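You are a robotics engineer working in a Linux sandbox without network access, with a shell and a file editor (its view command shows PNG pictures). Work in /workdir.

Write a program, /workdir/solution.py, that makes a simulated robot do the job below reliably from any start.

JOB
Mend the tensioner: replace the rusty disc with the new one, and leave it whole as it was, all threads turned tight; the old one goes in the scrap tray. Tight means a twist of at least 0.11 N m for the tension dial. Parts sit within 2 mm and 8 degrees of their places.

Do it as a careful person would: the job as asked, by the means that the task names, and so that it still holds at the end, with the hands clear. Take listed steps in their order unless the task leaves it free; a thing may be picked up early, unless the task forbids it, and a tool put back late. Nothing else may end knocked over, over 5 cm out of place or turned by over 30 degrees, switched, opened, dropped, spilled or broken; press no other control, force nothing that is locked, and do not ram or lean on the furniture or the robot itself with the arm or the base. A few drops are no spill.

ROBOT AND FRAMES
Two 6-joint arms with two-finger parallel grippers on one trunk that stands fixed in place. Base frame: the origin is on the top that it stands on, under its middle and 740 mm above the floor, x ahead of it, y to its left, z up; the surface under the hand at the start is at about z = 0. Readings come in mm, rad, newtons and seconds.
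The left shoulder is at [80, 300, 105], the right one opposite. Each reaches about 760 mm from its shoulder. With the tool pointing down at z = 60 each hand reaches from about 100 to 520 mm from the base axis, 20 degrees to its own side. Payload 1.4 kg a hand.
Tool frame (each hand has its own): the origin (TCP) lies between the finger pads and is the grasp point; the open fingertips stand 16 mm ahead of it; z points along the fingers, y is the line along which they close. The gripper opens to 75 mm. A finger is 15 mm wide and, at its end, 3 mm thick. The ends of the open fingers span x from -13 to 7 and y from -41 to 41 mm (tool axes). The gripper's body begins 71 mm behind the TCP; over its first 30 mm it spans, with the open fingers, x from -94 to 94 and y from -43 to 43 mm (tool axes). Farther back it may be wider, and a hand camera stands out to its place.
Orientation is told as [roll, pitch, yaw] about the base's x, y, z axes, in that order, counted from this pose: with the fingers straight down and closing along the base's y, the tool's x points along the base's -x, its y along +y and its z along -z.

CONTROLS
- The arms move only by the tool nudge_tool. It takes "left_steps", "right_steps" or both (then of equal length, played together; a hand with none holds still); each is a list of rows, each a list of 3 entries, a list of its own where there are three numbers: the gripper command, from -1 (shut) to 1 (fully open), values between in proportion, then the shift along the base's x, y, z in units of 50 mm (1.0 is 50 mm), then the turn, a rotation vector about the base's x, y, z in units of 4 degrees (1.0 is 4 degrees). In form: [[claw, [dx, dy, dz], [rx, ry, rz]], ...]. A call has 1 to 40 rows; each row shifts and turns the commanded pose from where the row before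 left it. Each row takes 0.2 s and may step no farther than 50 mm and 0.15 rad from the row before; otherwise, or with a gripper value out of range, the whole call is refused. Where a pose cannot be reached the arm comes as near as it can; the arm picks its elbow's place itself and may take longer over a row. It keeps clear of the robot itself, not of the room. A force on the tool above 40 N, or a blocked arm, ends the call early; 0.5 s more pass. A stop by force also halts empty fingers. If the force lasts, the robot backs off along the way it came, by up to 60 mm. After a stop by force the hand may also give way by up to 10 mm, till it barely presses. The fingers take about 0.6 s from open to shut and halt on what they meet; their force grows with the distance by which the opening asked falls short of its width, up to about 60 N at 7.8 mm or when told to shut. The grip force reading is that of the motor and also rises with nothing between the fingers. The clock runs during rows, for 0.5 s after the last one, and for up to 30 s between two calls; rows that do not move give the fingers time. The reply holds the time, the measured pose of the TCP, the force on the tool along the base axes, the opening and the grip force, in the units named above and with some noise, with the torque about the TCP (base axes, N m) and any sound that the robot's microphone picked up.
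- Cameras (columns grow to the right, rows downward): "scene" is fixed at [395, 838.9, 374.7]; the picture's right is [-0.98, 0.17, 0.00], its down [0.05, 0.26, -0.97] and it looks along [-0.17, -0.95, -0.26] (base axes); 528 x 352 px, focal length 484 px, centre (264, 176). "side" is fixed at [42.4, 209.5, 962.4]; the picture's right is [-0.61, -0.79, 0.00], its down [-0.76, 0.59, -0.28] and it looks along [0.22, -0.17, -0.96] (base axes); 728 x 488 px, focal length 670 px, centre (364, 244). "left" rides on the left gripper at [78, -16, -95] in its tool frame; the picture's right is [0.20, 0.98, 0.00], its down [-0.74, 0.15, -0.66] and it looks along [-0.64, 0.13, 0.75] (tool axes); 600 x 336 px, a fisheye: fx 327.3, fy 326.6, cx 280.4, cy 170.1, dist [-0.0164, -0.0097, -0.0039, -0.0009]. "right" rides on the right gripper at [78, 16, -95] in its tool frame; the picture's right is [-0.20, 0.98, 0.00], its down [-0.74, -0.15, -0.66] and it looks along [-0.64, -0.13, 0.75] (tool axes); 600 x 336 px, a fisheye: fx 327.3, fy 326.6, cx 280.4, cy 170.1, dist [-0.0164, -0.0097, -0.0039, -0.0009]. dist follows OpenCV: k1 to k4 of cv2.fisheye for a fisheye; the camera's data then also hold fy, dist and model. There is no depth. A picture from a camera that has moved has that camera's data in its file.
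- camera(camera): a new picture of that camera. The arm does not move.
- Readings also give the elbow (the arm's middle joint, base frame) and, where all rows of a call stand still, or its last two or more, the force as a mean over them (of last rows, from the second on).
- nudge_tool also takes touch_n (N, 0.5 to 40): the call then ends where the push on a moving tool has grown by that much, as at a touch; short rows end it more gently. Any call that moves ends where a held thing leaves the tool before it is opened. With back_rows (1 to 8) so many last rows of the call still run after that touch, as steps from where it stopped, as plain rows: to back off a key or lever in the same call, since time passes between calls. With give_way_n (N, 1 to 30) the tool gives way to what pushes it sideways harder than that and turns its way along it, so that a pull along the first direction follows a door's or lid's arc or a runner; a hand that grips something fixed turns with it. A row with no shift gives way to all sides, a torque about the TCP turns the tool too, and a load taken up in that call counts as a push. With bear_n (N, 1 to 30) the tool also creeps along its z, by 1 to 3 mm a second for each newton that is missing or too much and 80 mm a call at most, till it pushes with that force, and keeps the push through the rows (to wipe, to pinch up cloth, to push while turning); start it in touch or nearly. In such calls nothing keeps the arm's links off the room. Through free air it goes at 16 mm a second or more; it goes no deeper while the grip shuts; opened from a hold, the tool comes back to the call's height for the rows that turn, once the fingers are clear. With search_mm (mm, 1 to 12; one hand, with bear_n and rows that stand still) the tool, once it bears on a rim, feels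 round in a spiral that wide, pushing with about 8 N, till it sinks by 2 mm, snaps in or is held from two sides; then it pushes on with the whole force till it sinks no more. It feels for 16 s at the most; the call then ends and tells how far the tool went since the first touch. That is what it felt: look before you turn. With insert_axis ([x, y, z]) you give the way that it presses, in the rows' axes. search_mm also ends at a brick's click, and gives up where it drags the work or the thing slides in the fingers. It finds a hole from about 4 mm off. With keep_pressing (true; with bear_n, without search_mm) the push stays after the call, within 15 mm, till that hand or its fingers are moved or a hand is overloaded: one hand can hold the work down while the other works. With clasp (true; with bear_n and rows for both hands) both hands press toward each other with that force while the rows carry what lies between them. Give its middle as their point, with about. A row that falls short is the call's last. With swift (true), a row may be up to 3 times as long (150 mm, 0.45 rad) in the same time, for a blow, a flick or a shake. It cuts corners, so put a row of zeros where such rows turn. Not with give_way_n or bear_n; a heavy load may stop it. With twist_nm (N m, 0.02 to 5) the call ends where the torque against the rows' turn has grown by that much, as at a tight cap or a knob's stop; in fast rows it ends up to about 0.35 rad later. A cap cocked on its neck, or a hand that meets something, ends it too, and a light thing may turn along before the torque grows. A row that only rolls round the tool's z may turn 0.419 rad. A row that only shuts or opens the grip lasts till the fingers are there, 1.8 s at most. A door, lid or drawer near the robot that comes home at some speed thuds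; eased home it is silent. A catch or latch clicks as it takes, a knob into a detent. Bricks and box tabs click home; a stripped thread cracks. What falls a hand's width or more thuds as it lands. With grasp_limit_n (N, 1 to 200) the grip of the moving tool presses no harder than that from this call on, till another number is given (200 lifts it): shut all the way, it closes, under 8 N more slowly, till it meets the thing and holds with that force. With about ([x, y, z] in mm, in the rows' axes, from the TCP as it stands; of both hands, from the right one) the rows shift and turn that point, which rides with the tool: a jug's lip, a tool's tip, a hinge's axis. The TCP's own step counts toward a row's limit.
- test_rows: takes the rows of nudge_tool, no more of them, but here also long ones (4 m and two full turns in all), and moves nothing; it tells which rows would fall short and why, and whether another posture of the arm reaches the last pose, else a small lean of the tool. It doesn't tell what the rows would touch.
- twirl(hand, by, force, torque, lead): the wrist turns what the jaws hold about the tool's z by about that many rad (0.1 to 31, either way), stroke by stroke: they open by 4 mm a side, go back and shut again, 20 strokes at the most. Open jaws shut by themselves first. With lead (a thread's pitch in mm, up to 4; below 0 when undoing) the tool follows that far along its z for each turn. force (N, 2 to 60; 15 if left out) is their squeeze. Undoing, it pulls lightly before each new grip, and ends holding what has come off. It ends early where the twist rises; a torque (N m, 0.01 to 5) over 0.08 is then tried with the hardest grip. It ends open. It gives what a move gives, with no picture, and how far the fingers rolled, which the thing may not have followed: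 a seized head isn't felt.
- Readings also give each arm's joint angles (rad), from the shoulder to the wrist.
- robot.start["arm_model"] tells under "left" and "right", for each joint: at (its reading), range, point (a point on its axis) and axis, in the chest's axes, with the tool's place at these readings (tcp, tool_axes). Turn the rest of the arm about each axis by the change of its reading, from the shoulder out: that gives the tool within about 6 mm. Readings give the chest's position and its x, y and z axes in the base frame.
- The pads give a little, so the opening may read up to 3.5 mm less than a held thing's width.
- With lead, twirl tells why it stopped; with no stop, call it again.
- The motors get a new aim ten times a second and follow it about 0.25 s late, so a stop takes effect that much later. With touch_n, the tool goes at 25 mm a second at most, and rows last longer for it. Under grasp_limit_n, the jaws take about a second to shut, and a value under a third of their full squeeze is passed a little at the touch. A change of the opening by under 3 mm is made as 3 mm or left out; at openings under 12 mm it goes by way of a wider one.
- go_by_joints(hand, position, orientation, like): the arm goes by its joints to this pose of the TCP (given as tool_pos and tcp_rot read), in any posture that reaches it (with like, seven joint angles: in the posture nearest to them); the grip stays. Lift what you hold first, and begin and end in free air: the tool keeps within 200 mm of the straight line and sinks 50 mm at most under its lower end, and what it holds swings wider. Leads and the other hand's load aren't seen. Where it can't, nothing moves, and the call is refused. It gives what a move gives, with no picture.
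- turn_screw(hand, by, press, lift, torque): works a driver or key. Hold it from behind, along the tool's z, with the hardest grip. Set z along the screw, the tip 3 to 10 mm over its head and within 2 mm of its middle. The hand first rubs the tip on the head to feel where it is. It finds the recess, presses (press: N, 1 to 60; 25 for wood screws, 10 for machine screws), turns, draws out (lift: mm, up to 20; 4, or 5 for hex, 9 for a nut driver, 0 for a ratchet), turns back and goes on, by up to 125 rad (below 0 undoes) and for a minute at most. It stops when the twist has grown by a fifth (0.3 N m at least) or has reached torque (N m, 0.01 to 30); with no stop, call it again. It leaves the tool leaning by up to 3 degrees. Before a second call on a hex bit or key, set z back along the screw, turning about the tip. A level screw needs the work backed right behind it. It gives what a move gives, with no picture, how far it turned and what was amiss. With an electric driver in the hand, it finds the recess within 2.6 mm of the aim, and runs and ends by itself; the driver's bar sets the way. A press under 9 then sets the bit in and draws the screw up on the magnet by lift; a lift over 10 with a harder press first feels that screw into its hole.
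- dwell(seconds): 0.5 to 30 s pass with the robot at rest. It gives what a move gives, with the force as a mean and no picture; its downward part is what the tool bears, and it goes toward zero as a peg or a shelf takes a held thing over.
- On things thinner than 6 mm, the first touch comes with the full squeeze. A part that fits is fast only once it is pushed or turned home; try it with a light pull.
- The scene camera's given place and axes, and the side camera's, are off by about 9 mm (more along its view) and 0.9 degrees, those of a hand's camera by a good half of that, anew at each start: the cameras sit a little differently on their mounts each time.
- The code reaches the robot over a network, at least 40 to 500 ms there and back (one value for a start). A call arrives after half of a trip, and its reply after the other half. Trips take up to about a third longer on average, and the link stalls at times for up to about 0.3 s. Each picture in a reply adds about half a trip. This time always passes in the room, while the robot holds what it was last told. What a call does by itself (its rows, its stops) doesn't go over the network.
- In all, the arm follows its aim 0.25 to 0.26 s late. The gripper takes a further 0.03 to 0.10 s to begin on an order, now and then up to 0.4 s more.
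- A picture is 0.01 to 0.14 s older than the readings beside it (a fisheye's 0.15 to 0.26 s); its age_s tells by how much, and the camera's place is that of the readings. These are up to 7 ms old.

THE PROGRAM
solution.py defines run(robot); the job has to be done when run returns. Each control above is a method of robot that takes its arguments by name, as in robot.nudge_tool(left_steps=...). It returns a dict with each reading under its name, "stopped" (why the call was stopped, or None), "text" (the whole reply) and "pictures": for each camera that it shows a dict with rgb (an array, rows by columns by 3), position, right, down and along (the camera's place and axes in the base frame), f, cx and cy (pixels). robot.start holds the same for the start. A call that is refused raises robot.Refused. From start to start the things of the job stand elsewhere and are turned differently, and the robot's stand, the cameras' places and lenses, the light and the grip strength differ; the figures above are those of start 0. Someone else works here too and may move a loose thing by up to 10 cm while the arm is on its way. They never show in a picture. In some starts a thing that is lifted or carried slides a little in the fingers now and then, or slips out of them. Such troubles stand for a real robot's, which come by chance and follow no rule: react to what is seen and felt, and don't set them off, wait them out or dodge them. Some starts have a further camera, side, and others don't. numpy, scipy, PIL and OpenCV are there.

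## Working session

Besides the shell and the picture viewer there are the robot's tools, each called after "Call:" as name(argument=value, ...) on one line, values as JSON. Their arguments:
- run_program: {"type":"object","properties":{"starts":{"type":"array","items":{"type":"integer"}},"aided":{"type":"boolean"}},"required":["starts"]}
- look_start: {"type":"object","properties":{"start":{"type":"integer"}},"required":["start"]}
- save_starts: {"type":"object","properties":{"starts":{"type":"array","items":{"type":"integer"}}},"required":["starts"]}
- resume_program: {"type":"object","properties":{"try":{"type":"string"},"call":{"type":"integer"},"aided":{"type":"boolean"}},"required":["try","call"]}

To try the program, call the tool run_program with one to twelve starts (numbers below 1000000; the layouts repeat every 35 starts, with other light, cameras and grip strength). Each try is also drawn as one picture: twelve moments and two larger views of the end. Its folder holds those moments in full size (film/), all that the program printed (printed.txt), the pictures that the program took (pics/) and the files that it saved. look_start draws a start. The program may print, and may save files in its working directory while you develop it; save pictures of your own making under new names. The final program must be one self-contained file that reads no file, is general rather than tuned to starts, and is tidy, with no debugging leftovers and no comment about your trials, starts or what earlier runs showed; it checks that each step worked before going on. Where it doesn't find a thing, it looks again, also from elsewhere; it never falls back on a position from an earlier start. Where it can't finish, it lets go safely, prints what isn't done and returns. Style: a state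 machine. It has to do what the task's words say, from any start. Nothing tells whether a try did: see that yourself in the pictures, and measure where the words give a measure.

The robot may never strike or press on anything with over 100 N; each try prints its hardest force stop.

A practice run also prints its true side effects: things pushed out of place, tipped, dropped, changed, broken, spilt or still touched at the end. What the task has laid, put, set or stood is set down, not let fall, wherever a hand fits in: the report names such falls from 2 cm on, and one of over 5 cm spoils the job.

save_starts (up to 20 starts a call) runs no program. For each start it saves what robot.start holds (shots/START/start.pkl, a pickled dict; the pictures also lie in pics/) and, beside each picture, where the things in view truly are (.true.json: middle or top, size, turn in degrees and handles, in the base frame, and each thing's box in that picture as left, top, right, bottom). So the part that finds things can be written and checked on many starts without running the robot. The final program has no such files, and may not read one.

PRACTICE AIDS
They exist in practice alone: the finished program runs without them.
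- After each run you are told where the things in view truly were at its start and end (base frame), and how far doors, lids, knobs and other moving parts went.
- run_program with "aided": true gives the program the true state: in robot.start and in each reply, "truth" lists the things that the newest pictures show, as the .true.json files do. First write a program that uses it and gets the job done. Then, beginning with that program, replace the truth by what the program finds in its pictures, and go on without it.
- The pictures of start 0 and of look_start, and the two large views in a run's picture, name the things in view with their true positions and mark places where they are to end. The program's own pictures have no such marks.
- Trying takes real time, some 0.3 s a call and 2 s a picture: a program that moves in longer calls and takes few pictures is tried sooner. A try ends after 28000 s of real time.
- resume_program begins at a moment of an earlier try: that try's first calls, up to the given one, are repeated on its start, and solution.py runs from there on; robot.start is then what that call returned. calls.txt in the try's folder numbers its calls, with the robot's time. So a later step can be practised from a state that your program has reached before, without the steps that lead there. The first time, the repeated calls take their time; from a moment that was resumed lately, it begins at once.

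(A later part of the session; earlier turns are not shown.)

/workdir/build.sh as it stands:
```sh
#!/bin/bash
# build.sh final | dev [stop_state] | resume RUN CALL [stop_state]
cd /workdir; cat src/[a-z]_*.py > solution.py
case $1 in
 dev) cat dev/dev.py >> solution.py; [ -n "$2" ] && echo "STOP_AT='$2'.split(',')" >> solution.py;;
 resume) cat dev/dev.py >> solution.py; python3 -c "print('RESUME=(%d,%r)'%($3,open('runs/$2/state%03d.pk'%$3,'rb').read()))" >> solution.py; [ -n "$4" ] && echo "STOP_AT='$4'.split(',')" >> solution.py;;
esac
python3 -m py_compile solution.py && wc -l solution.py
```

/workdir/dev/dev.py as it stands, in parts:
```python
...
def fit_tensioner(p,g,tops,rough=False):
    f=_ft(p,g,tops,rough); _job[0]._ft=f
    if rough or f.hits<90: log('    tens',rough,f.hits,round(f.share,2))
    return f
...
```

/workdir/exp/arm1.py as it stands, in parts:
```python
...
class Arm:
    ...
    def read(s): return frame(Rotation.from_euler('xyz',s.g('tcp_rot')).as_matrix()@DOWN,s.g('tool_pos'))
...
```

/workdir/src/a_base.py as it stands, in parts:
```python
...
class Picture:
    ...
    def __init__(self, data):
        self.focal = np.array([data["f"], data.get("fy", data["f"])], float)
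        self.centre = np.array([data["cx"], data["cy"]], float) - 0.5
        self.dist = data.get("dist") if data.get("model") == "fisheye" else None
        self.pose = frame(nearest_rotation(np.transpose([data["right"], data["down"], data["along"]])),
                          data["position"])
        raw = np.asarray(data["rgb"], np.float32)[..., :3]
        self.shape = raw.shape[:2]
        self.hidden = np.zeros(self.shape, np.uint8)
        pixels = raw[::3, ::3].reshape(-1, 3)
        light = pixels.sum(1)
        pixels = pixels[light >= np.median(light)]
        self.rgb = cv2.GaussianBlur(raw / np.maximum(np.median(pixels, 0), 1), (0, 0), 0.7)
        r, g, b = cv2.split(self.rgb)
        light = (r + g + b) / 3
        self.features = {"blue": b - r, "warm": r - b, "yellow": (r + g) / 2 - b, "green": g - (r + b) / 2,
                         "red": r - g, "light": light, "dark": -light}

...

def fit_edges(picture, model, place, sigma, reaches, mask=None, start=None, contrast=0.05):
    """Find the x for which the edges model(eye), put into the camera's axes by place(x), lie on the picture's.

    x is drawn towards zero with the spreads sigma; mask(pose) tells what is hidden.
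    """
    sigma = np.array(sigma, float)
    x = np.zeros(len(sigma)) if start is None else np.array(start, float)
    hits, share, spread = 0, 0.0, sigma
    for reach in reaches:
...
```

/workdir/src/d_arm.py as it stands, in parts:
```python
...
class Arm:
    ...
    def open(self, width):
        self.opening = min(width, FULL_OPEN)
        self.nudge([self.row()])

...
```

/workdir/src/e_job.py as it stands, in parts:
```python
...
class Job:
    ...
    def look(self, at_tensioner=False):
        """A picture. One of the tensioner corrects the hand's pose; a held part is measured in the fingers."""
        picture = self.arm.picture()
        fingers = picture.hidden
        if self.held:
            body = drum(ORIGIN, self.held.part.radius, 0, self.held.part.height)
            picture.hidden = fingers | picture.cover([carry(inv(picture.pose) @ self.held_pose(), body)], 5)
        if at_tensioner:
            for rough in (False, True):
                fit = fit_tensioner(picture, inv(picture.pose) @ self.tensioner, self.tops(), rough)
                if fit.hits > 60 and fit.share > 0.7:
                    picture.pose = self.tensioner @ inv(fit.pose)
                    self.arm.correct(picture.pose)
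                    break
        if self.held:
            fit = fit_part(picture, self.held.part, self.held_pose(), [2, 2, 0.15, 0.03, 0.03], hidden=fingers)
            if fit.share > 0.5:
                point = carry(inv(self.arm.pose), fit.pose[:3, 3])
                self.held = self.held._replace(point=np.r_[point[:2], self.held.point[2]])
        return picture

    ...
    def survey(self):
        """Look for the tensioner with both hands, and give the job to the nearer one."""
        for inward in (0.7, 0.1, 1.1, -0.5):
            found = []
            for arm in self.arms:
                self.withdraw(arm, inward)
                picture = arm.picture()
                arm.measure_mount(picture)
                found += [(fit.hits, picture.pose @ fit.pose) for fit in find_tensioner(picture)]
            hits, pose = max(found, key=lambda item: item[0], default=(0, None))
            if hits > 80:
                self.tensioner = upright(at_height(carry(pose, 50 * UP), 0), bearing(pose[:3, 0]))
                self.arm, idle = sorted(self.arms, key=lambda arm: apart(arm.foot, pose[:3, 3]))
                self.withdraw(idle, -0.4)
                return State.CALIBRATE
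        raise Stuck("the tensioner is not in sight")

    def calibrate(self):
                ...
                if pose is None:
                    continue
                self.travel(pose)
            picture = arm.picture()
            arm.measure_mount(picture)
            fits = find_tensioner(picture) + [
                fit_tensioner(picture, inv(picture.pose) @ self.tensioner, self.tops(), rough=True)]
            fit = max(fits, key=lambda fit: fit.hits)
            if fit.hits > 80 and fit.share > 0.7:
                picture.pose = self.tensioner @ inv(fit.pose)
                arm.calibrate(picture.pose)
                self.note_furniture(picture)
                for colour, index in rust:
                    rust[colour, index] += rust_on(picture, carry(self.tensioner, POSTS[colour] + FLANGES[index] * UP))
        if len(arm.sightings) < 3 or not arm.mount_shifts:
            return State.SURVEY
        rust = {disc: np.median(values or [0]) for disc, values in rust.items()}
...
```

```bash
cd /workdir && sed -i 's/"blue": b - r,/"blue": b - 1.2 * r,/; s/start=None, contrast=0.05/start=None, contrast=0.04/' src/a_base.py && sed -i 's/if fit.hits > 80 and fit.share > 0.7:/if fit.hits > 100 and fit.share > 0.65:/; s/if fit.hits > 60 and fit.share > 0.7:/if fit.hits > 60 and fit.share > 0.65:/; s/if hits > 80:/if hits > 110:/' src/e_job.py && python3 - <<'E'
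s=open('dev/dev.py').read()
s=s.replace("if rough or f.hits<90: log","if _job[0]._state not in('SURVEY','CALIBRATE') and (rough or f.hits<90): log")
open('dev/dev.py','w').write(s)
E
./build.sh dev
```

```text
1450 solution.py
```

Call:
run_program(starts=[21], aided=true)

```text
start 21: the program ran to its end; ended at 523 s after 406 calls; force stops 0; side effects: none; picture: runs/014_start21/film.png
truly, at the start (base frame, mm): felt washer middle [292.0, -115.0, 44.0], turned -45.0 degrees; new disc middle [191.0, 21.0, 13.0], turned -72.0 degrees; disc middle [292.0, -115.0, 61.0], turned -45.0 degrees; release collar middle [292.0, -115.0, 70.0], turned -45.0 degrees; tension spring middle [292.0, -115.0, 82.0], turned -45.0 degrees; spring collar middle [292.0, -115.0, 94.0], turned -45.0 degrees; disc middle [351.0, -175.0, 51.0], turned -45.0 degrees; disc middle [351.0, -175.0, 61.0], turned -45.0 degrees; release collar middle [351.0, -175.0, 70.0], turned -45.0 degrees; tension spring middle [351.0, -175.0, 82.0], turned -45.0 degrees; spring collar middle [351.0, -175.0, 94.0], turned -45.0 degrees; tension dial middle [292.0, -115.0, 106.0], turned -45.0 degrees; tension dial middle [351.0, -175.0, 106.0], turned -45.0 degrees; rusty disc middle [292.0, -115.0, 51.0], turned -45.0 degrees; scrap tray top [506.0, -286.0, 4.0], turned -45.0 degrees; scrap tray middle [506.0, -286.0, 10.0], turned -45.0 degrees
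truly, at the end (base frame, mm): 
Stopped in PICK: too many attempts
Not done: the stack is not built up with the new disc; the dial has not been turned tight.
```

```bash
cd /workdir && sed -n '/== UNSCREW/,$p' runs/014_start21/log.txt | cut -c1-220 | head -230
```

```text
== UNSCREW at call 21 
  #22 t29.1 r n8 [ 291.3 -107.   141.2] tilt [-0.1  0. ] F [0.1, 0.5, -0.1] Tz -0.01 w 48.0 
    #23 look tens 175 tcp-post [ -0.02  -2.27 140.66] trim [ 0.6 -0.4 -0.7][-0.  -0.2 -0.4]
  #24 t30.5 r n4 [ 292.5 -105.   123.2] tilt [0.2 0.2] F [1.0, 0.0, 0.5] Tz -0.01 w 48.0 
    #25 look tens 169 tcp-post [  1.06   0.24 123.51] trim [ 0.4 -0.7 -0.4][-0.1 -0.1 -0.3]
  #26 t31.8 r n3 [ 291.3 -106.   116.8] tilt [-0.1 -0.1] F [0.0, 0.0, 0.3] Tz 0.0 w 48.0 touch_n=6.0 
    #27 look tens 169 tcp-post [  0.39  -0.3  116.28] trim [ 0.8 -0.6 -1. ][-0.  -0.1 -0.2]
  #28 t32.8 r n2 [ 291.7 -105.5  117. ] tilt [-0.1 -0. ] F [-0.4, -1.1, -1.0] Tz 0.0 w 48.0 touch_n=6.0 
    #29 look tens 178 tcp-post [  0.54  -0.14 116.74] trim [ 0.9 -0.9 -1.2][-0.  -0.1 -0.4]
  #30 t33.9 r n2 [ 291.4 -105.4  118.2] tilt [-0.  0.] F [-0.2, -0.6, -0.5] Tz 0.02 w 48.0 touch_n=6.0 
    #31 look tens 167 tcp-post [  0.17   0.44 118.24] trim [ 1.  -0.7 -1.2][-0.  -0.1 -0.3]
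  #32 t36.9 r n12 [ 291.2 -103.6  118. ] tilt [-0.1 -0.2] F [-0.1, 0.2, -1.0] Tz 0.0 w 48.0 
  #33 t38.3 r n1 [ 290.7 -105.2  117.8] tilt [-0.3 -0.3] F [-0.9, 0.9, 1.2] Tz 0.01 w 30.9 grasp_limit_n=28.0 
  #34 t43.5 r n23 [ 292.2 -106.   118.9] tilt [ 0.  -0.7] F [0.2, -1.1, -1.7] Tz 0.01 w 30.9 
  #35 t44.5 r n6 [ 292.2 -105.9  118.8] tilt [ 0.  -0.7] F [0.9, -1.1, 1.7] Tz 0.0 w 30.9 touch_n=3.0 row 2 (right hand): the force on the tool changed by as much as 
  #36 t45.5 r n1 [ 292.  -105.7  118.6] tilt [ 0.2 -0.7] F [0.5, -0.5, 0.1] Tz -0.05 w 47.9 
  #37 t50.6 r n23 [ 291.2 -102.7  115.7] tilt [ 0.4 -0.7] F [-0.3, 0.1, 0.6] Tz 0.04 w 47.9 
  #38 t52.0 r n1 [ 289.1 -103.7  116. ] tilt [ 0.2 -1. ] F [1.7, 1.1, 1.4] Tz 0.01 w 31.0 grasp_limit_n=28.0 
  #39 t57.2 r n23 [ 292.5 -107.   117.1] tilt [ 0.3 -0.3] F [2.4, 0.2, 0.4] Tz -0.07 w 30.9 
  #40 t58.4 r n6 [ 293.2 -107.7  117.1] tilt [ 0.3 -0.6] F [-0.1, -0.6, 0.9] Tz 0.0 w 30.9 touch_n=3.0 row 3 (right hand): the force on the tool changed by as much as 
  #41 t59.3 r n1 [ 293.  -107.8  117.1] tilt [ 0.3 -0.6] F [0.9, 0.2, 0.1] Tz -0.02 w 47.9 
  #42 t64.5 r n23 [ 290.7 -105.   118.9] tilt [ 0.1 -0.3] F [0.2, 0.6, 0.1] Tz 0.03 w 47.9 
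  #43 t66.0 r n1 [ 290.8 -105.1  117.9] tilt [ 0.  -0.3] F [0.0, 0.3, 0.3] Tz -0.02 w 30.3 grasp_limit_n=28.0 
  #44 t71.4 r n23 [ 292.3 -106.   119.2] tilt [ 0.3 -0.1] F [2.4, 1.4, 1.0] Tz 0.0 w 30.3 
  #45 t72.5 r n6 [ 292.5 -106.2  119.2] tilt [ 0.4 -0.2] F [1.1, -0.9, 0.1] Tz 0.01 w 30.3 touch_n=3.0 row 3 (right hand): the force on the tool changed by as much as 
  #46 t73.5 r n1 [ 290.6 -105.3  119.3] tilt [ 0.1 -0.1] F [-0.1, -0.3, 0.3] Tz 0.01 w 48.3 
  #47 t78.7 r n23 [ 291.3 -105.3  118.8] tilt [ 0.3 -0.3] F [-0.3, 0.5, 1.2] Tz -0.01 w 48.3 
  #48 t80.2 r n1 [ 291.2 -105.7  119. ] tilt [ 0.1 -0.2] F [-0.5, -0.5, -0.2] Tz 0.03 w 30.8 grasp_limit_n=28.0 
  #49 t85.4 r n23 [ 291.6 -105.   120.2] tilt [-0.1 -0.1] F [1.3, -0.6, 1.2] Tz 0.01 w 30.8 
  #50 t86.5 r n6 [ 292.  -105.5  120.2] tilt [-0.2 -0.1] F [-1.5, 0.1, 0.9] Tz 0.01 w 30.8 touch_n=3.0 row 3 (right hand): the force on the tool changed by as much as 
  #51 t87.5 r n1 [ 290.7 -106.4  120. ] tilt [-0.   0.1] F [-0.5, 0.9, 0.0] Tz -0.02 w 47.9 
  #52 t92.6 r n23 [ 291.1 -103.6  119.6] tilt [ 0.  -0.2] F [-0.2, 0.5, -0.4] Tz -0.01 w 47.9 
  #53 t94.0 r n1 [ 289.8 -104.7  119.5] tilt [-0.2 -0.4] F [-1.2, 0.3, -0.4] Tz -0.04 w 31.0 grasp_limit_n=28.0 
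  #54 t99.2 r n23 [ 292.6 -106.7  120.6] tilt [ 0.  -0.7] F [0.9, -1.2, -0.3] Tz 0.01 w 30.9 
  #55 t100.2 r n6 [ 293.1 -107.2  120.8] tilt [ 0.1 -0.9] F [-0.4, -0.8, -0.1] Tz -0.02 w 30.9 touch_n=3.0 row 2 (right hand): the force on the tool changed by as much as 
  #56 t101.2 r n1 [ 293.  -107.1  120.7] tilt [ 0.2 -0.8] F [0.7, -0.1, -0.4] Tz 0.0 w 47.9 
  #57 t106.4 r n23 [ 290.4 -105.6  119.4] tilt [-0.2 -0.1] F [-0.7, 0.2, -0.5] Tz 0.0 w 47.9 
  #58 t108.1 r n1 [ 290.3 -105.1  119.3] tilt [0.1 0.2] F [-0.5, 0.3, -0.9] Tz 0.02 w 30.3 grasp_limit_n=28.0 
  #59 t113.5 r n23 [ 291.9 -105.6  120.5] tilt [ 0.2 -0.2] F [1.7, 1.1, 1.0] Tz -0.05 w 30.3 
  #60 t114.5 r n6 [ 291.9 -105.7  120.5] tilt [ 0.1 -0.2] F [1.8, -0.4, 0.6] Tz 0.01 w 30.3 touch_n=3.0 row 2 (right hand): the force on the tool changed by as much as 
  #61 t115.5 r n1 [ 291.1 -105.7  120.2] tilt [-0.3 -0.2] F [0.4, 0.0, 0.0] Tz 0.03 w 48.3 
  #62 t120.7 r n23 [ 290.4 -103.8  120.6] tilt [-0.1 -0.3] F [-0.7, 0.9, 0.2] Tz 0.0 w 48.3 
  #63 t122.2 r n1 [ 289.7 -104.5  120.5] tilt [-0.2 -0.4] F [0.7, 1.0, 0.3] Tz 0.03 w 30.8 grasp_limit_n=28.0 
  #64 t127.4 r n23 [ 292.5 -106.7  121.5] tilt [ 0.4 -0.2] F [-0.6, -0.6, 1.5] Tz 0.04 w 30.8 
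  #65 t128.4 r n6 [ 293.  -107.4  121.6] tilt [ 0.6 -0.4] F [-0.5, -0.5, -0.6] Tz 0.01 w 30.8 touch_n=3.0 row 2 (right hand): the force on the tool changed by as much as 
  #66 t129.4 r n1 [ 292.8 -107.3  121.6] tilt [ 0.6 -0.4] F [-0.6, 0.0, 0.1] Tz 0.01 w 47.9 
  #67 t134.5 r n23 [ 291.4 -105.   119.6] tilt [ 0.3 -0.2] F [-0.8, -0.2, -0.5] Tz 0.0 w 47.9 
  #68 t136.1 r n1 [ 290.7 -104.9  119.7] tilt [ 0.1 -0.1] F [0.1, -0.3, -0.6] Tz 0.01 w 30.9 grasp_limit_n=28.0 
  #69 t141.3 r n23 [ 292.3 -105.7  120.8] tilt [-0.3 -0.2] F [0.0, 1.0, 0.4] Tz -0.04 w 31.0 
  #70 t142.4 r n6 [ 292.2 -105.8  120.7] tilt [-0.2 -0.3] F [0.7, -0.6, 1.2] Tz 0.0 w 31.0 touch_n=3.0 row 3 (right hand): the force on the tool changed by as much as 
  #71 t143.3 r n1 [ 292.2 -105.3  120.5] tilt [-0.2  0.1] F [-0.3, 0.1, 0.2] Tz 0.03 w 48.0 
  #72 t148.5 r n23 [ 289.3 -104.5  122.5] tilt [-0.3 -0.1] F [0.1, 0.6, -1.0] Tz -0.02 w 48.0 
  #73 t150.1 r n1 [ 289.7 -104.6  122.2] tilt [-0.1 -0.1] F [0.3, 1.2, 0.0] Tz 0.0 w 30.4 grasp_limit_n=28.0 
  #74 t155.2 r n23 [ 292.5 -106.8  123.2] tilt [ 0.6 -0.6] F [1.3, -0.5, 1.3] Tz -0.07 w 30.4 
  #75 t156.4 r n6 [ 293.3 -107.5  123.3] tilt [ 0.6 -0.7] F [0.4, 0.0, -0.2] Tz 0.01 w 30.4 touch_n=3.0 row 3 (right hand): the force on the tool changed by as much as 
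  #76 t157.3 r n1 [ 293.1 -107.3  123.3] tilt [ 0.6 -0.7] F [0.8, 0.4, 0.1] Tz 0.0 w 48.4 
  #77 t162.5 r n23 [ 290.8 -105.8  121.5] tilt [ 0.  -0.2] F [0.4, -0.4, 0.7] Tz 0.04 w 48.4 
  #78 t164.1 r n1 [ 291.3 -105.7  121.5] tilt [ 0. -0.] F [0.7, 0.5, -0.3] Tz 0.01 w 30.8 grasp_limit_n=28.0 
  #79 t169.3 r n23 [ 291.5 -105.4  122. ] tilt [0.  0.3] F [0.5, 0.5, 0.9] Tz -0.02 w 30.8 
  #80 t171.0 r n6 [ 291.2 -106.1  132. ] tilt [-0.1  0. ] F [-0.1, -0.6, -0.4] Tz 0.0 w 30.8 touch_n=3.0 
  #81 t174.5 r n14 [ 289.9 -105.   139. ] tilt [0.  0.2] F [-0.6, -0.6, -0.5] Tz -0.02 w 30.8 
    #82 look tens 175 tcp-post [ -2.66   2.14 139.44] trim [-0.3  0.8 -0.8][-0.1 -0.2 -0.2] held 36/0.88 pt [ 0.49 -0.07 19.47] dz -0.04 tilt [-0.1 -0.7] rel [ -2.97   1.8  119.97]
== PARK at call 82 tension dial
    stance [ 171.3  -129.65    0.  ] [0. 0.]
  #84 t177.0 r n9 [ 171.4 -128.7   92.9] tilt [0.1 0.1] F [1.5, -0.1, -0.5] Tz 0.02 w 30.8 
    #85 look held 35/0.85 pt [ 0.34 -0.1  19.47] dz -0.07 tilt [ 0.3 -1. ]
    bare [ 171.3  -129.65    0.  ] True
  #86 t179.1 r n7 [ 170.9 -130.8   31.3] tilt [-0.1 -0.2] F [-0.1, 0.0, -0.9] Tz 0.01 w 30.8 
  #87 t180.8 r n13 [ 171.3 -129.5   22.4] tilt [-0.1 -0.2] F [0.3, -0.7, 1.1] Tz -0.01 w 30.8 touch_n=3.0 row 6 (right hand): the force on the tool changed by as much as 
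  #88 t181.8 r n1 [ 171.7 -129.8   22.4] tilt [-0.2 -0.3] F [0.5, -0.5, -1.3] Tz 0.03 w 45.8 
  #89 t183.3 r n5 [ 171.6 -131.4   55.3] tilt [-0.3 -0.5] F [-0.4, 0.7, 0.3] Tz -0.02 w 45.8 
    stands [ 171.15 -129.96    2.9 ]
    #90 look
    find tension dial [ 171.15 -129.96    2.9 ] 10 -> [ 171.01 -130.39    2.78] (55, 0.98)
== TAKE_OFF at call 90 
  #91 t186.2 r n11 [ 293.7 -101.7  140.7] tilt [0.3 0.2] F [0.0, 0.2, -0.3] Tz 0.01 w 37.9 
    #92 look tens 174 tcp-post [  2.63   3.85 140.94] trim [-0.   0.7 -0.6][-0.2 -0.3 -0.2]
  #93 t187.8 r n5 [ 289.7 -106.3  112.6] tilt [-0.  -0.2] F [1.4, -0.1, 1.1] Tz 0.02 w 37.9 
    #94 look tens 175 tcp-post [ -1.08  -1.1  112.74] trim [ 0.5  0.2 -0.4][ 0.1 -0.2 -0. ]
  #95 t189.1 r n3 [ 293.1 -105.8  109. ] tilt [0.4 0.5] F [0.4, 1.3, 0.1] Tz -0.03 w 37.9 touch_n=6.0 
    #96 look tens 168 tcp-post [  1.29  -0.27 108.6 ] trim [ 0.1  0.1 -0.8][-0.1 -0.1 -0.1]
  #97 t190.1 r n2 [ 291.1 -106.1  106.2] tilt [-0.4 -0.3] F [-0.9, 0.6, 0.4] Tz 0.0 w 37.9 touch_n=6.0 
    #98 look tens 175 tcp-post [  0.42  -1.01 105.89] trim [ 0.7 -0.5 -1.1][-0.1 -0.2 -0.2]
  #99 t191.2 r n2 [ 291.9 -104.7  106.6] tilt [0.  0.1] F [0.3, -0.2, -0.6] Tz -0.01 w 37.9 touch_n=6.0 
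    #100 look tens 173 tcp-post [  0.8    0.41 106.38] trim [ 0.9 -1.  -1.4][-0.1 -0.1 -0.3]
  #101 t192.2 r n2 [ 291.9 -105.9  107. ] tilt [-0.2 -0.1] F [0.7, 0.0, 0.4] Tz 0.0 w 37.9 touch_n=6.0 
    #102 look tens 170 tcp-post [  0.65  -0.05 107.29] trim [ 1.  -0.8 -1.1][-0.1 -0.2 -0.2]
  #103 t193.8 r n1 [ 292.  -105.3  108.6] tilt [-0.1  0. ] F [-0.4, 0.3, -0.7] Tz 0.01 w 20.7 grasp_limit_n=28.0 
    #104 look tens 182 tcp-post [  0.61   0.41 108.44] trim [ 0.8 -0.7 -1.2][ 0.  -0.1 -0.3] held 19/0.54 pt [ 0.81 -0.02 18.58] dz -0.00 tilt [0.6 0.4] rel [-0.04 -0.09 89.86]
  #105 t195.5 r n5 [ 290.4 -105.9  132.1] tilt [-0.1 -0.1] F [-0.5, 1.1, -1.5] Tz 0.03 w 20.7 
== PARK at call 105 spring collar
    stance [ 231.3  -213.65    2.9 ] [-20.   0.]
  #107 t198.0 r n9 [ 233.2 -214.6   94. ] tilt [0.6 0.1] F [0.2, -0.4, 1.1] Tz 0.01 w 20.7 
    #108 look held 21/0.62 pt [ 0.9  -0.1  18.58] dz -0.03 tilt [-0.2  0.5]
    bare [ 231.3  -213.65    2.9 ] True
  #109 t200.0 r n7 [ 232.4 -212.9   34.3] tilt [-0.1 -0.1] F [0.1, -0.2, 1.0] Tz -0.02 w 20.7 
  #110 t202.6 r n14 [ 231.6 -213.9   19.2] tilt [-0.3 -0.1] F [0.3, 0.0, 0.3] Tz 0.0 w 20.7 touch_n=3.0 row 10 (right hand): the force on the tool changed by as much as
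  #111 t203.6 r n1 [ 231.2 -213.1   19.2] tilt [-0.3 -0.1] F [0.4, -0.2, 0.7] Tz 0.02 w 35.7 
  #112 t205.2 r n5 [ 231.3 -211.    52.3] tilt [-0.5 -0.2] F [0.9, 0.2, 0.0] Tz 0.03 w 35.7 
    stands [ 230.62 -214.12    0.64]
    #113 look
    find spring collar [ 230.62 -214.12    0.64] 10 -> [ 229.83 -213.93    0.54] (41, 0.79)
== TAKE_OFF at call 113 
  #114 t208.0 r n11 [ 291.6 -105.8  146.5] tilt [0.1 0.4] F [-0.3, -0.2, -0.1] Tz 0.01 w 30.8 
    #115 look tens 173 tcp-post [ -0.16   0.18 146.96] trim [ 0.4 -0.4 -0.8][-0.1 -0.2 -0.3]
  #116 t210.1 r n7 [ 292.  -104.8   94.9] tilt [0. 0.] F [-0.5, 0.6, 0.1] Tz 0.01 w 30.8 
    #117 look tens 177 tcp-post [ 0.59  1.02 94.86] trim [ 0.3 -0.2 -0.8][ 0. -0. -0.]
  #118 t211.1 r n2 [ 292.2 -104.8   91.6] tilt [-0.1 -0.2] F [1.3, -0.8, 0.5] Tz 0.02 w 30.8 touch_n=6.0 
    #119 look tens 169 tcp-post [ 0.92  0.85 91.76] trim [ 0.4 -0.2 -0.6][0.  0.  0.1]
  #120 t212.2 r n2 [ 291.8 -105.7   92.1] tilt [-0.3 -0.2] F [-0.9, -0.9, 0.7] Tz 0.02 w 30.8 touch_n=6.0 
    #121 look tens 182 tcp-post [ 0.09  0.09 91.75] trim [-0.  -0.1 -0.9][ 0.1 -0.   0.1]
  #122 t213.2 r n2 [ 290.2 -106.    92.1] tilt [0.1 0.1] F [-0.4, -1.0, -0.5] Tz -0.01 w 30.8 touch_n=6.0 
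    #123 look tens 176 tcp-post [-0.68 -0.32 92.12] trim [ 0.4 -0.  -0.9][ 0.1 -0.1 -0.1]
  #124 t214.3 r n2 [ 292. -105.   94.] tilt [0.4 0.4] F [0.1, -0.1, -0.2] Tz 0.03 w 30.8 touch_n=6.0 
    #125 look tens 174 tcp-post [ 0.54  0.62 94.06] trim [ 0.3 -0.  -0.8][ 0. -0.  0.]
  #126 t215.3 r n2 [ 291.9 -106.1   92.7] tilt [-0.1 -0.2] F [-1.1, -1.4, 0.3] Tz -0.03 w 30.8 touch_n=6.0 
  #127 t216.9 r n1 [ 291.7 -105.7   92.9] tilt [-0.3 -0.2] F [0.1, -0.1, 0.6] Tz 0.01 w 12.3 grasp_limit_n=28.0 
    #128 look tens 188 tcp-post [ 0.4  -0.17 93.13] trim [ 0.3 -0.1 -0.7][ 0.  -0.1  0. ] held 7/0.64 pt [ 0.52  0.47 18.94] dz -0.00 tilt [ 0.2 -0.1] rel [-0.36 -0.2  74.19]
  #129 t218.9 r n7 [ 292.1 -105.5  135.9] tilt [ 0.2 -0. ] F [0.9, -0.4, 0.3] Tz 0.03 w 12.2 
== PARK at call 129 tension spring
    stance [ 279.3  -261.65    0.79] [0. 0.]
  #131 t221.6 r n10 [ 282.6 -261.7   93. ] tilt [0.1 0.1] F [-0.6, -0.7, 0.4] Tz -0.01 w 12.2 
    #132 look held 6/0.55 pt [ 0.66  1.09 18.94] dz -0.01 tilt [-0.1 -0.5]
    bare [ 279.3  -261.65    0.79] True
  #133 t223.6 r n7 [ 277.5 -263.2   30.8] tilt [-0.1  0. ] F [-0.5, 1.1, -0.5] Tz 0.0 w 12.2 
  #134 t225.7 r n13 [ 279.  -263.    19.4] tilt [-0.  0.] F [-0.2, 1.1, 0.3] Tz 0.02 w 12.2 touch_n=3.0 row 8 (right hand): the force on the tool changed by as much as 
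  #135 t226.6 r n1 [ 278.6 -262.7   19.3] tilt [-0.2 -0. ] F [0.3, -0.1, -0.4] Tz 0.02 w 27.1 
  #136 t228.2 r n5 [ 278.6 -262.7   52.7] tilt [-0.4 -0. ] F [-0.4, 0.0, 0.1] Tz -0.01 w 27.1 
    stands [ 278.13 -262.05    0.42]
    #137 look
    find tension spring [ 278.13 -262.05    0.42] 10 -> [ 278.42 -263.28    0.37] (18, 0.64)
== TAKE_OFF at call 137 
  #138 t231.2 r n12 [ 290.8 -106.3  143.8] tilt [0.2 0.2] F [0.0, -0.6, 0.2] Tz -0.01 w 40.2 
    #139 look tens 180 tcp-post [ -0.42  -0.27 144.  ] trim [ 0.4  0.3 -0.4][-0.1 -0.3 -0.2]
  #140 t233.3 r n7 [ 292.5 -103.9   88.6] tilt [ 0.3 -0.1] F [0.8, -0.6, 0.6] Tz -0.02 w 40.2 
    #141 look tens 171 tcp-post [ 1.98  0.62 88.36] trim [ 1.1 -0.8 -0.7][ 0.  -0.1 -0.1]
  #142 t234.6 r n3 [ 292.  -106.1   81.6] tilt [-0. -0.] F [0.2, -0.6, 0.5] Tz -0.02 w 40.2 touch_n=6.0 
    #143 look tens 160 tcp-post [ 0.53 -0.73 81.41] trim [ 0.9 -1.1 -0.9][ 0.   0.  -0.1]
  #144 t235.6 r n2 [ 292.2 -105.    82.7] tilt [-0.1 -0. ] F [-0.6, 1.0, -0.3] Tz -0.01 w 40.2 touch_n=6.0 
    #145 look tens 160 tcp-post [ 1.33  0.38 82.83] trim [ 1.4 -1.5 -0.7][ 0.1 -0.  -0.1]
  #146 t237.2 r n1 [ 292.4 -104.9   82.9] tilt [-0.  0.] F [0.1, -0.8, -0.3] Tz 0.02 w 22.6 grasp_limit_n=28.0 
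    #147 look tens 179 tcp-post [ 1.05  0.66 82.78] trim [ 1.3 -1.6 -0.9][ 0.1  0.  -0.2] held 10/0.43 pt [ 1.35  0.   16.92] dz -0.01 tilt [-0.6  0.9] rel [-0.01 -0.19 65.86]
  #148 t239.7 r n9 [ 292.1 -105.7  132.1] tilt [-0.3  0. ] F [-1.0, -0.3, -0.6] Tz -0.03 w 22.6 
== PARK at call 148 release collar
    stance [ 339.3  -285.65    0.5 ] [0. 0.]
  #150 t242.6 r n11 [ 340.4 -286.    90.8] tilt [ 0.3 -0.1] F [-0.2, -0.8, -0.1] Tz -0.02 w 22.6 
    #151 look held 21/0.95 pt [ 1.24 -0.07 16.92] dz -0.05 tilt [0.2 2.7]
    bare [ 339.3  -285.65    0.5 ] True
  #152 t244.6 r n7 [ 341.8 -285.8   29.1] tilt [ 0.3 -0.1] F [-0.2, -1.4, -0.5] Tz -0.01 w 22.6 
  #153 t246.8 r n13 [ 340.  -285.4   16.9] tilt [-0.2 -0.1] F [0.3, -0.2, 0.3] Tz -0.01 w 22.6 touch_n=3.0 row 8 (right hand): the force on the tool changed by as much as 
  #154 t247.8 r n1 [ 340.2 -285.    16.8] tilt [-0.2 -0.1] F [-0.6, -0.5, -0.7] Tz -0.02 w 37.6 
  #155 t249.4 r n5 [ 338.7 -285.8   48.6] tilt [-0.5 -0.1] F [0.2, -0.3, -0.1] Tz 0.0 w 37.6 
    stands [ 338.71 -285.57   -0.  ]
    #156 look
    find release collar [ 338.71 -285.57   -0.  ] 10 -> [ 338.49 -286.52   -0.24] (36, 0.9)
== TAKE_OFF at call 156 
  #157 t252.6 r n13 [ 292.3 -107.3  145.1] tilt [0.3 0.4] F [-0.9, -0.4, 1.0] Tz 0.03 w 31.9 
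    #158 look tens 180 tcp-post [ -0.15  -0.16 145.29] trim [ 0.2 -0.  -0.7][-0.1 -0.1 -0.2]
  #159 t254.9 r n8 [ 293.3 -103.3   83. ] tilt [-0.  -0.1] F [-0.5, 0.7, 0.5] Tz 0.04 w 31.9 
    #160 look tens 165 tcp-post [ 2.49  1.46 82.98] trim [ 0.7 -0.9 -0.8][ 0.   0.  -0.1]
  #161 t256.3 r n4 [ 292.7 -103.7   76.5] tilt [-0.   0.2] F [-0.1, 0.0, -0.6] Tz 0.0 w 31.9 touch_n=6.0 
    #162 look tens 161 tcp-post [ 1.8   1.39 76.24] trim [ 1.1 -1.5 -1. ][ 0.   0.1 -0.2]
  #163 t257.4 r n2 [ 291.7 -104.8   75.4] tilt [-0.2 -0.2] F [0.4, -1.1, 0.1] Tz -0.01 w 31.9 touch_n=6.0 
    #164 look tens 165 tcp-post [ 0.73  0.98 75.5 ] trim [ 1.4 -1.3 -0.9][ 0.1  0.1 -0.2]
  #165 t258.4 r n2 [ 292.2 -105.9   77.2] tilt [ 0.1 -0. ] F [1.5, 1.6, 0.7] Tz 0.0 w 31.9 touch_n=6.0 
    #166 look tens 155 tcp-post [ 0.21  0.2  75.58] trim [ 0.7 -0.9 -2.5][-0.2  0.5 -0. ]
  #167 t259.5 r n2 [ 291.2 -105.5   76.4] tilt [-0.1 -0.1] F [0.6, 0.5, 1.3] Tz 0.0 w 31.9 touch_n=6.0 
    #168 look tens 159 tcp-post [-0.39 -0.15 76.95] trim [ 0.4 -1.2 -1.9][-0.1  0.3 -0.1]
  #169 t261.1 r n1 [ 290.4 -106.5   77. ] tilt [-0.2 -0.2] F [-1.4, 0.1, -0.2] Tz 0.0 w 14.8 grasp_limit_n=28.0 
    #170 look tens 171 tcp-post [-0.65 -0.05 77.91] trim [ 0.7 -0.4 -0.9][ 0.2 -0.1  0. ] held 16/0.53 pt [-1.04 -0.13 20.98] dz -0.00 tilt [-0.8  1.1] rel [ 0.32  0.54 56.93]
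  #171 t263.8 r n10 [ 289.9 -106.9  134.5] tilt [0.3 0.1] F [-0.3, -0.7, -0.4] Tz -0.02 w 14.8 
== PARK at call 171 upper disc
    stance [ 243.3  -309.65    0.44] [0. 0.]
  #173 t267.1 r n13 [ 241.6 -309.    96.3] tilt [ 0.4 -0.1] F [-0.5, -0.9, 0.1] Tz -0.03 w 14.8 
    #174 look held 30/0.97 pt [-0.58 -0.1  20.98] dz -0.05 tilt [0.7 2.9]
    bare [ 243.3  -309.65    0.44] True
  #175 t269.3 r n7 [ 242.5 -309.    33.3] tilt [-0.2  0.3] F [-1.5, 0.6, 0.2] Tz 0.01 w 14.8 
  #176 t271.4 r n13 [ 242.6 -309.6   22.5] tilt [-0.4  0.3] F [0.3, 0.2, -0.8] Tz 0.02 w 14.7 touch_n=3.0 row 8 (right hand): the force on the tool changed by as much as 
  #177 t272.4 r n1 [ 242.7 -309.7   22.6] tilt [-0.1  0.3] F [0.6, 0.1, -0.2] Tz -0.04 w 29.7 
  #178 t274.0 r n5 [ 241.9 -308.9   56.4] tilt [-0.4  0.3] F [0.1, -0.6, -0.1] Tz 0.0 w 29.7 
    stands [ 243.04 -309.61    1.53]
    #179 look
    find upper disc [ 243.04 -309.61    1.53] 10 -> [ 242.76 -309.47    1.32] (44, 1.0)
== TAKE_OFF at call 179 
  #180 t277.4 r n14 [ 292.1 -107.6  142.6] tilt [0.1 0.2] F [-0.2, -0.4, -0.7] Tz 0.01 w 47.7 
    #181 look tens 180 tcp-post [  0.51  -1.67 142.88] trim [ 0.4 -0.2 -0.7][ 0.  -0.2 -0.3]
  #182 t279.9 r n9 [ 291.1 -103.8   68.9] tilt [0.1 0.1] F [0.5, -0.6, 0.5] Tz -0.03 w 47.7 
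    #183 look tens 136 tcp-post [ 0.66  0.56 68.99] trim [ 1.2 -1.4 -0.6][ 0.1  0.1 -0.1]
  #184 t281.1 r n3 [ 291.8 -105.4   65. ] tilt [-0.3 -0. ] F [-0.5, 0.5, 0.8] Tz 0.01 w 47.7 touch_n=6.0 
    #185 look tens 133 tcp-post [ 0.6   0.3  64.97] trim [ 1.4 -1.4 -0.6][ 0.2  0.1 -0.2]
  #186 t282.6 r n1 [ 292.3 -105.7   65. ] tilt [ 0.  -0.1] F [-0.3, 0.3, 1.2] Tz 0.0 w 30.8 grasp_limit_n=28.0 
    #187 look tens 147 tcp-post [ 0.79 -0.02 64.85] trim [ 1.1 -1.3 -0.7][ 0.   0.2 -0.2] held 35/0.78 pt [ 0.53 -0.13 18.95] dz 0.00 tilt [-0.4  0.2] rel [ 0.45 -0.54 45.9 ]
  #188 t285.6 r n12 [ 292.4 -104.8  132.8] tilt [-0.1 -0.3] F [0.1, -0.2, -0.1] Tz -0.02 w 30.8 
== SCRAP at call 188 rusty disc
  #190 t288.9 r n13 [ 455.  -289.7  151.1] tilt [7.4 0.4] F [2.5, 0.5, 0.7] Tz -0.01 w 30.8 
    #191 look held 45/1.00 pt [ 0.56 -0.13 18.95] dz -0.01 tilt [-0.2  0.7]
    stance [ 510.48 -270.41    4.52] [-20.   0.]
  #193 t291.0 r n7 [ 536.1 -268.6   76.8] tilt [5.7 0.5] F [-1.2, -0.5, -0.5] Tz 0.02 w 30.8 
    #194 look held 38/0.84 pt [ 0.5  -0.17 18.95] dz -0.01 tilt [0.2 1.2]
  #195 t292.9 r n6 [ 505.6 -271.4   38.4] tilt [-1.4  0.2] F [0.8, -0.1, -0.4] Tz 0.0 w 30.8 
  #196 t294.7 r n15 [ 507.4 -271.2   30.7] tilt [-1.   0.1] F [-0.3, -0.1, -0.2] Tz 0.02 w 30.8 touch_n=3.0 row 6 (right hand): the force on the tool changed by as much as 
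  #197 t295.8 r n11 [ 508.1 -270.3   26.2] tilt [-0.8  0.1] F [0.7, -0.3, 0.0] Tz 0.03 w 30.8 touch_n=3.0 row 3 (right hand): the force on the tool changed by as much as 
  #198 t296.8 r n1 [ 507.6 -270.1   25.8] tilt [-0.7  0. ] F [-0.6, 0.2, 0.3] Tz -0.02 w 45.8 
  #199 t298.3 r n5 [ 509.6 -269.5   66.1] tilt [0.2 0.2] F [-1.3, -0.4, -0.4] Tz -0.02 w 45.8 
    stands [ 507.35 -270.34    7.26]
== SEARCH at call 199 new disc
  #201 t303.1 r n21 [184.3 -17.8 145.2] tilt [ 0.3 -0.5] F [0.5, 0.6, 1.4] Tz -0.02 w 74.7 
    #202 look
    find new disc [177.9   33.08  10.02] 22 -> [178.36  32.69  10.  ] (53, 0.95)
== PICK at call 202 new disc
    stance [178.36  32.69  10.  ] [0. 0.]
  #204 t305.9 r n6 [179.   29.4  76.1] tilt [ 0.4 -0.6] F [0.0, -0.4, 0.9] Tz 0.0 w 51.8 
    #205 look
    find new disc [178.36  32.69  10.  ] 25 -> [176.93  35.72  10.11] (54, 0.96)
  #206 t307.7 r n6 [176.7  39.   37.7] tilt [-0.2  0.5] F [-0.1, 0.4, 0.2] Tz 0.0 w 51.8 
    #207 look
    find new disc [176.93  35.72  10.  ] 8 -> [177.1   36.34  10.2 ] (48, 0.86)
  #208 t309.4 r n5 [176.8  37.6  29. ] tilt [-0.3  0.3] F [-0.1, 1.0, 2.0] Tz 0.0 w 51.8 touch_n=6.0 
    #209 look
    find new disc [177.1   36.34  10.  ] 8 -> [177.48  36.16  10.28] (52, 0.93)
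  #210 t311.2 r n1 [176.6  37.4  28.9] tilt [-0.2  0.4] F [-0.4, -0.3, 1.9] Tz 0.02 w 30.0 grasp_limit_n=28.0 
  #211 t312.6 r n4 [177.   37.1  43.2] tilt [-0.4 -0.3] F [0.0, 0.4, 0.5] Tz -0.01 w 30.0 
== PUT_ON at call 211 new disc
  #212 t315.8 r n13 [ 291.1 -104.6  140.7] tilt [ 0.2 -0.1] F [0.3, 1.3, 0.8] Tz -0.01 w 30.0 
    #213 look tens 179 tcp-post [ -1.31   2.57 140.53] trim [-0.   0.3 -0.9][-0.2 -0.2 -0.2] held 29/0.64 pt [ 1.23 -0.42 18.93] dz -0.01 tilt [0. 1.] rel [ -1.8    1.36 121.59]
  #214 t317.0 r n3 [ 291.1 -104.7  133.8] tilt [ 0.1 -0. ] F [0.1, 0.8, -0.2] Tz -0.02 w 30.0 
    #215 look tens 179 tcp-post [ -0.38   1.06 133.83] trim [-0.2  0.4 -0.9][-0.1 -0.2 -0.1] held 22/0.50 pt [ 1.23 -0.42 18.93] dz 0.02 tilt [ 1.7 -0.2] rel [ -1.02  -0.03 114.89]
  #216 t318.1 r n2 [ 291.5 -104.3  133. ] tilt [-0.  0.] F [-0.5, -1.1, -0.7] Tz -0.03 w 30.0 
    #217 look tens 171 tcp-post [  0.3    1.38 133.04] trim [-0.1  0.4 -0.9][-0.1 -0.3 -0. ] held 22/0.50 pt [ 1.23 -0.42 18.93] dz 0.02 tilt [ 1.3 -0.2] rel [ -0.35   0.29 114.11]
  #218 t326.3 r n39 [ 292.1 -102.7   63.5] tilt [0.2 0.5] F [0.8, 0.7, -0.4] Tz 0.0 w 30.0 touch_n=3.0 row 38 (right hand): the force on the tool changed by as much as
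```

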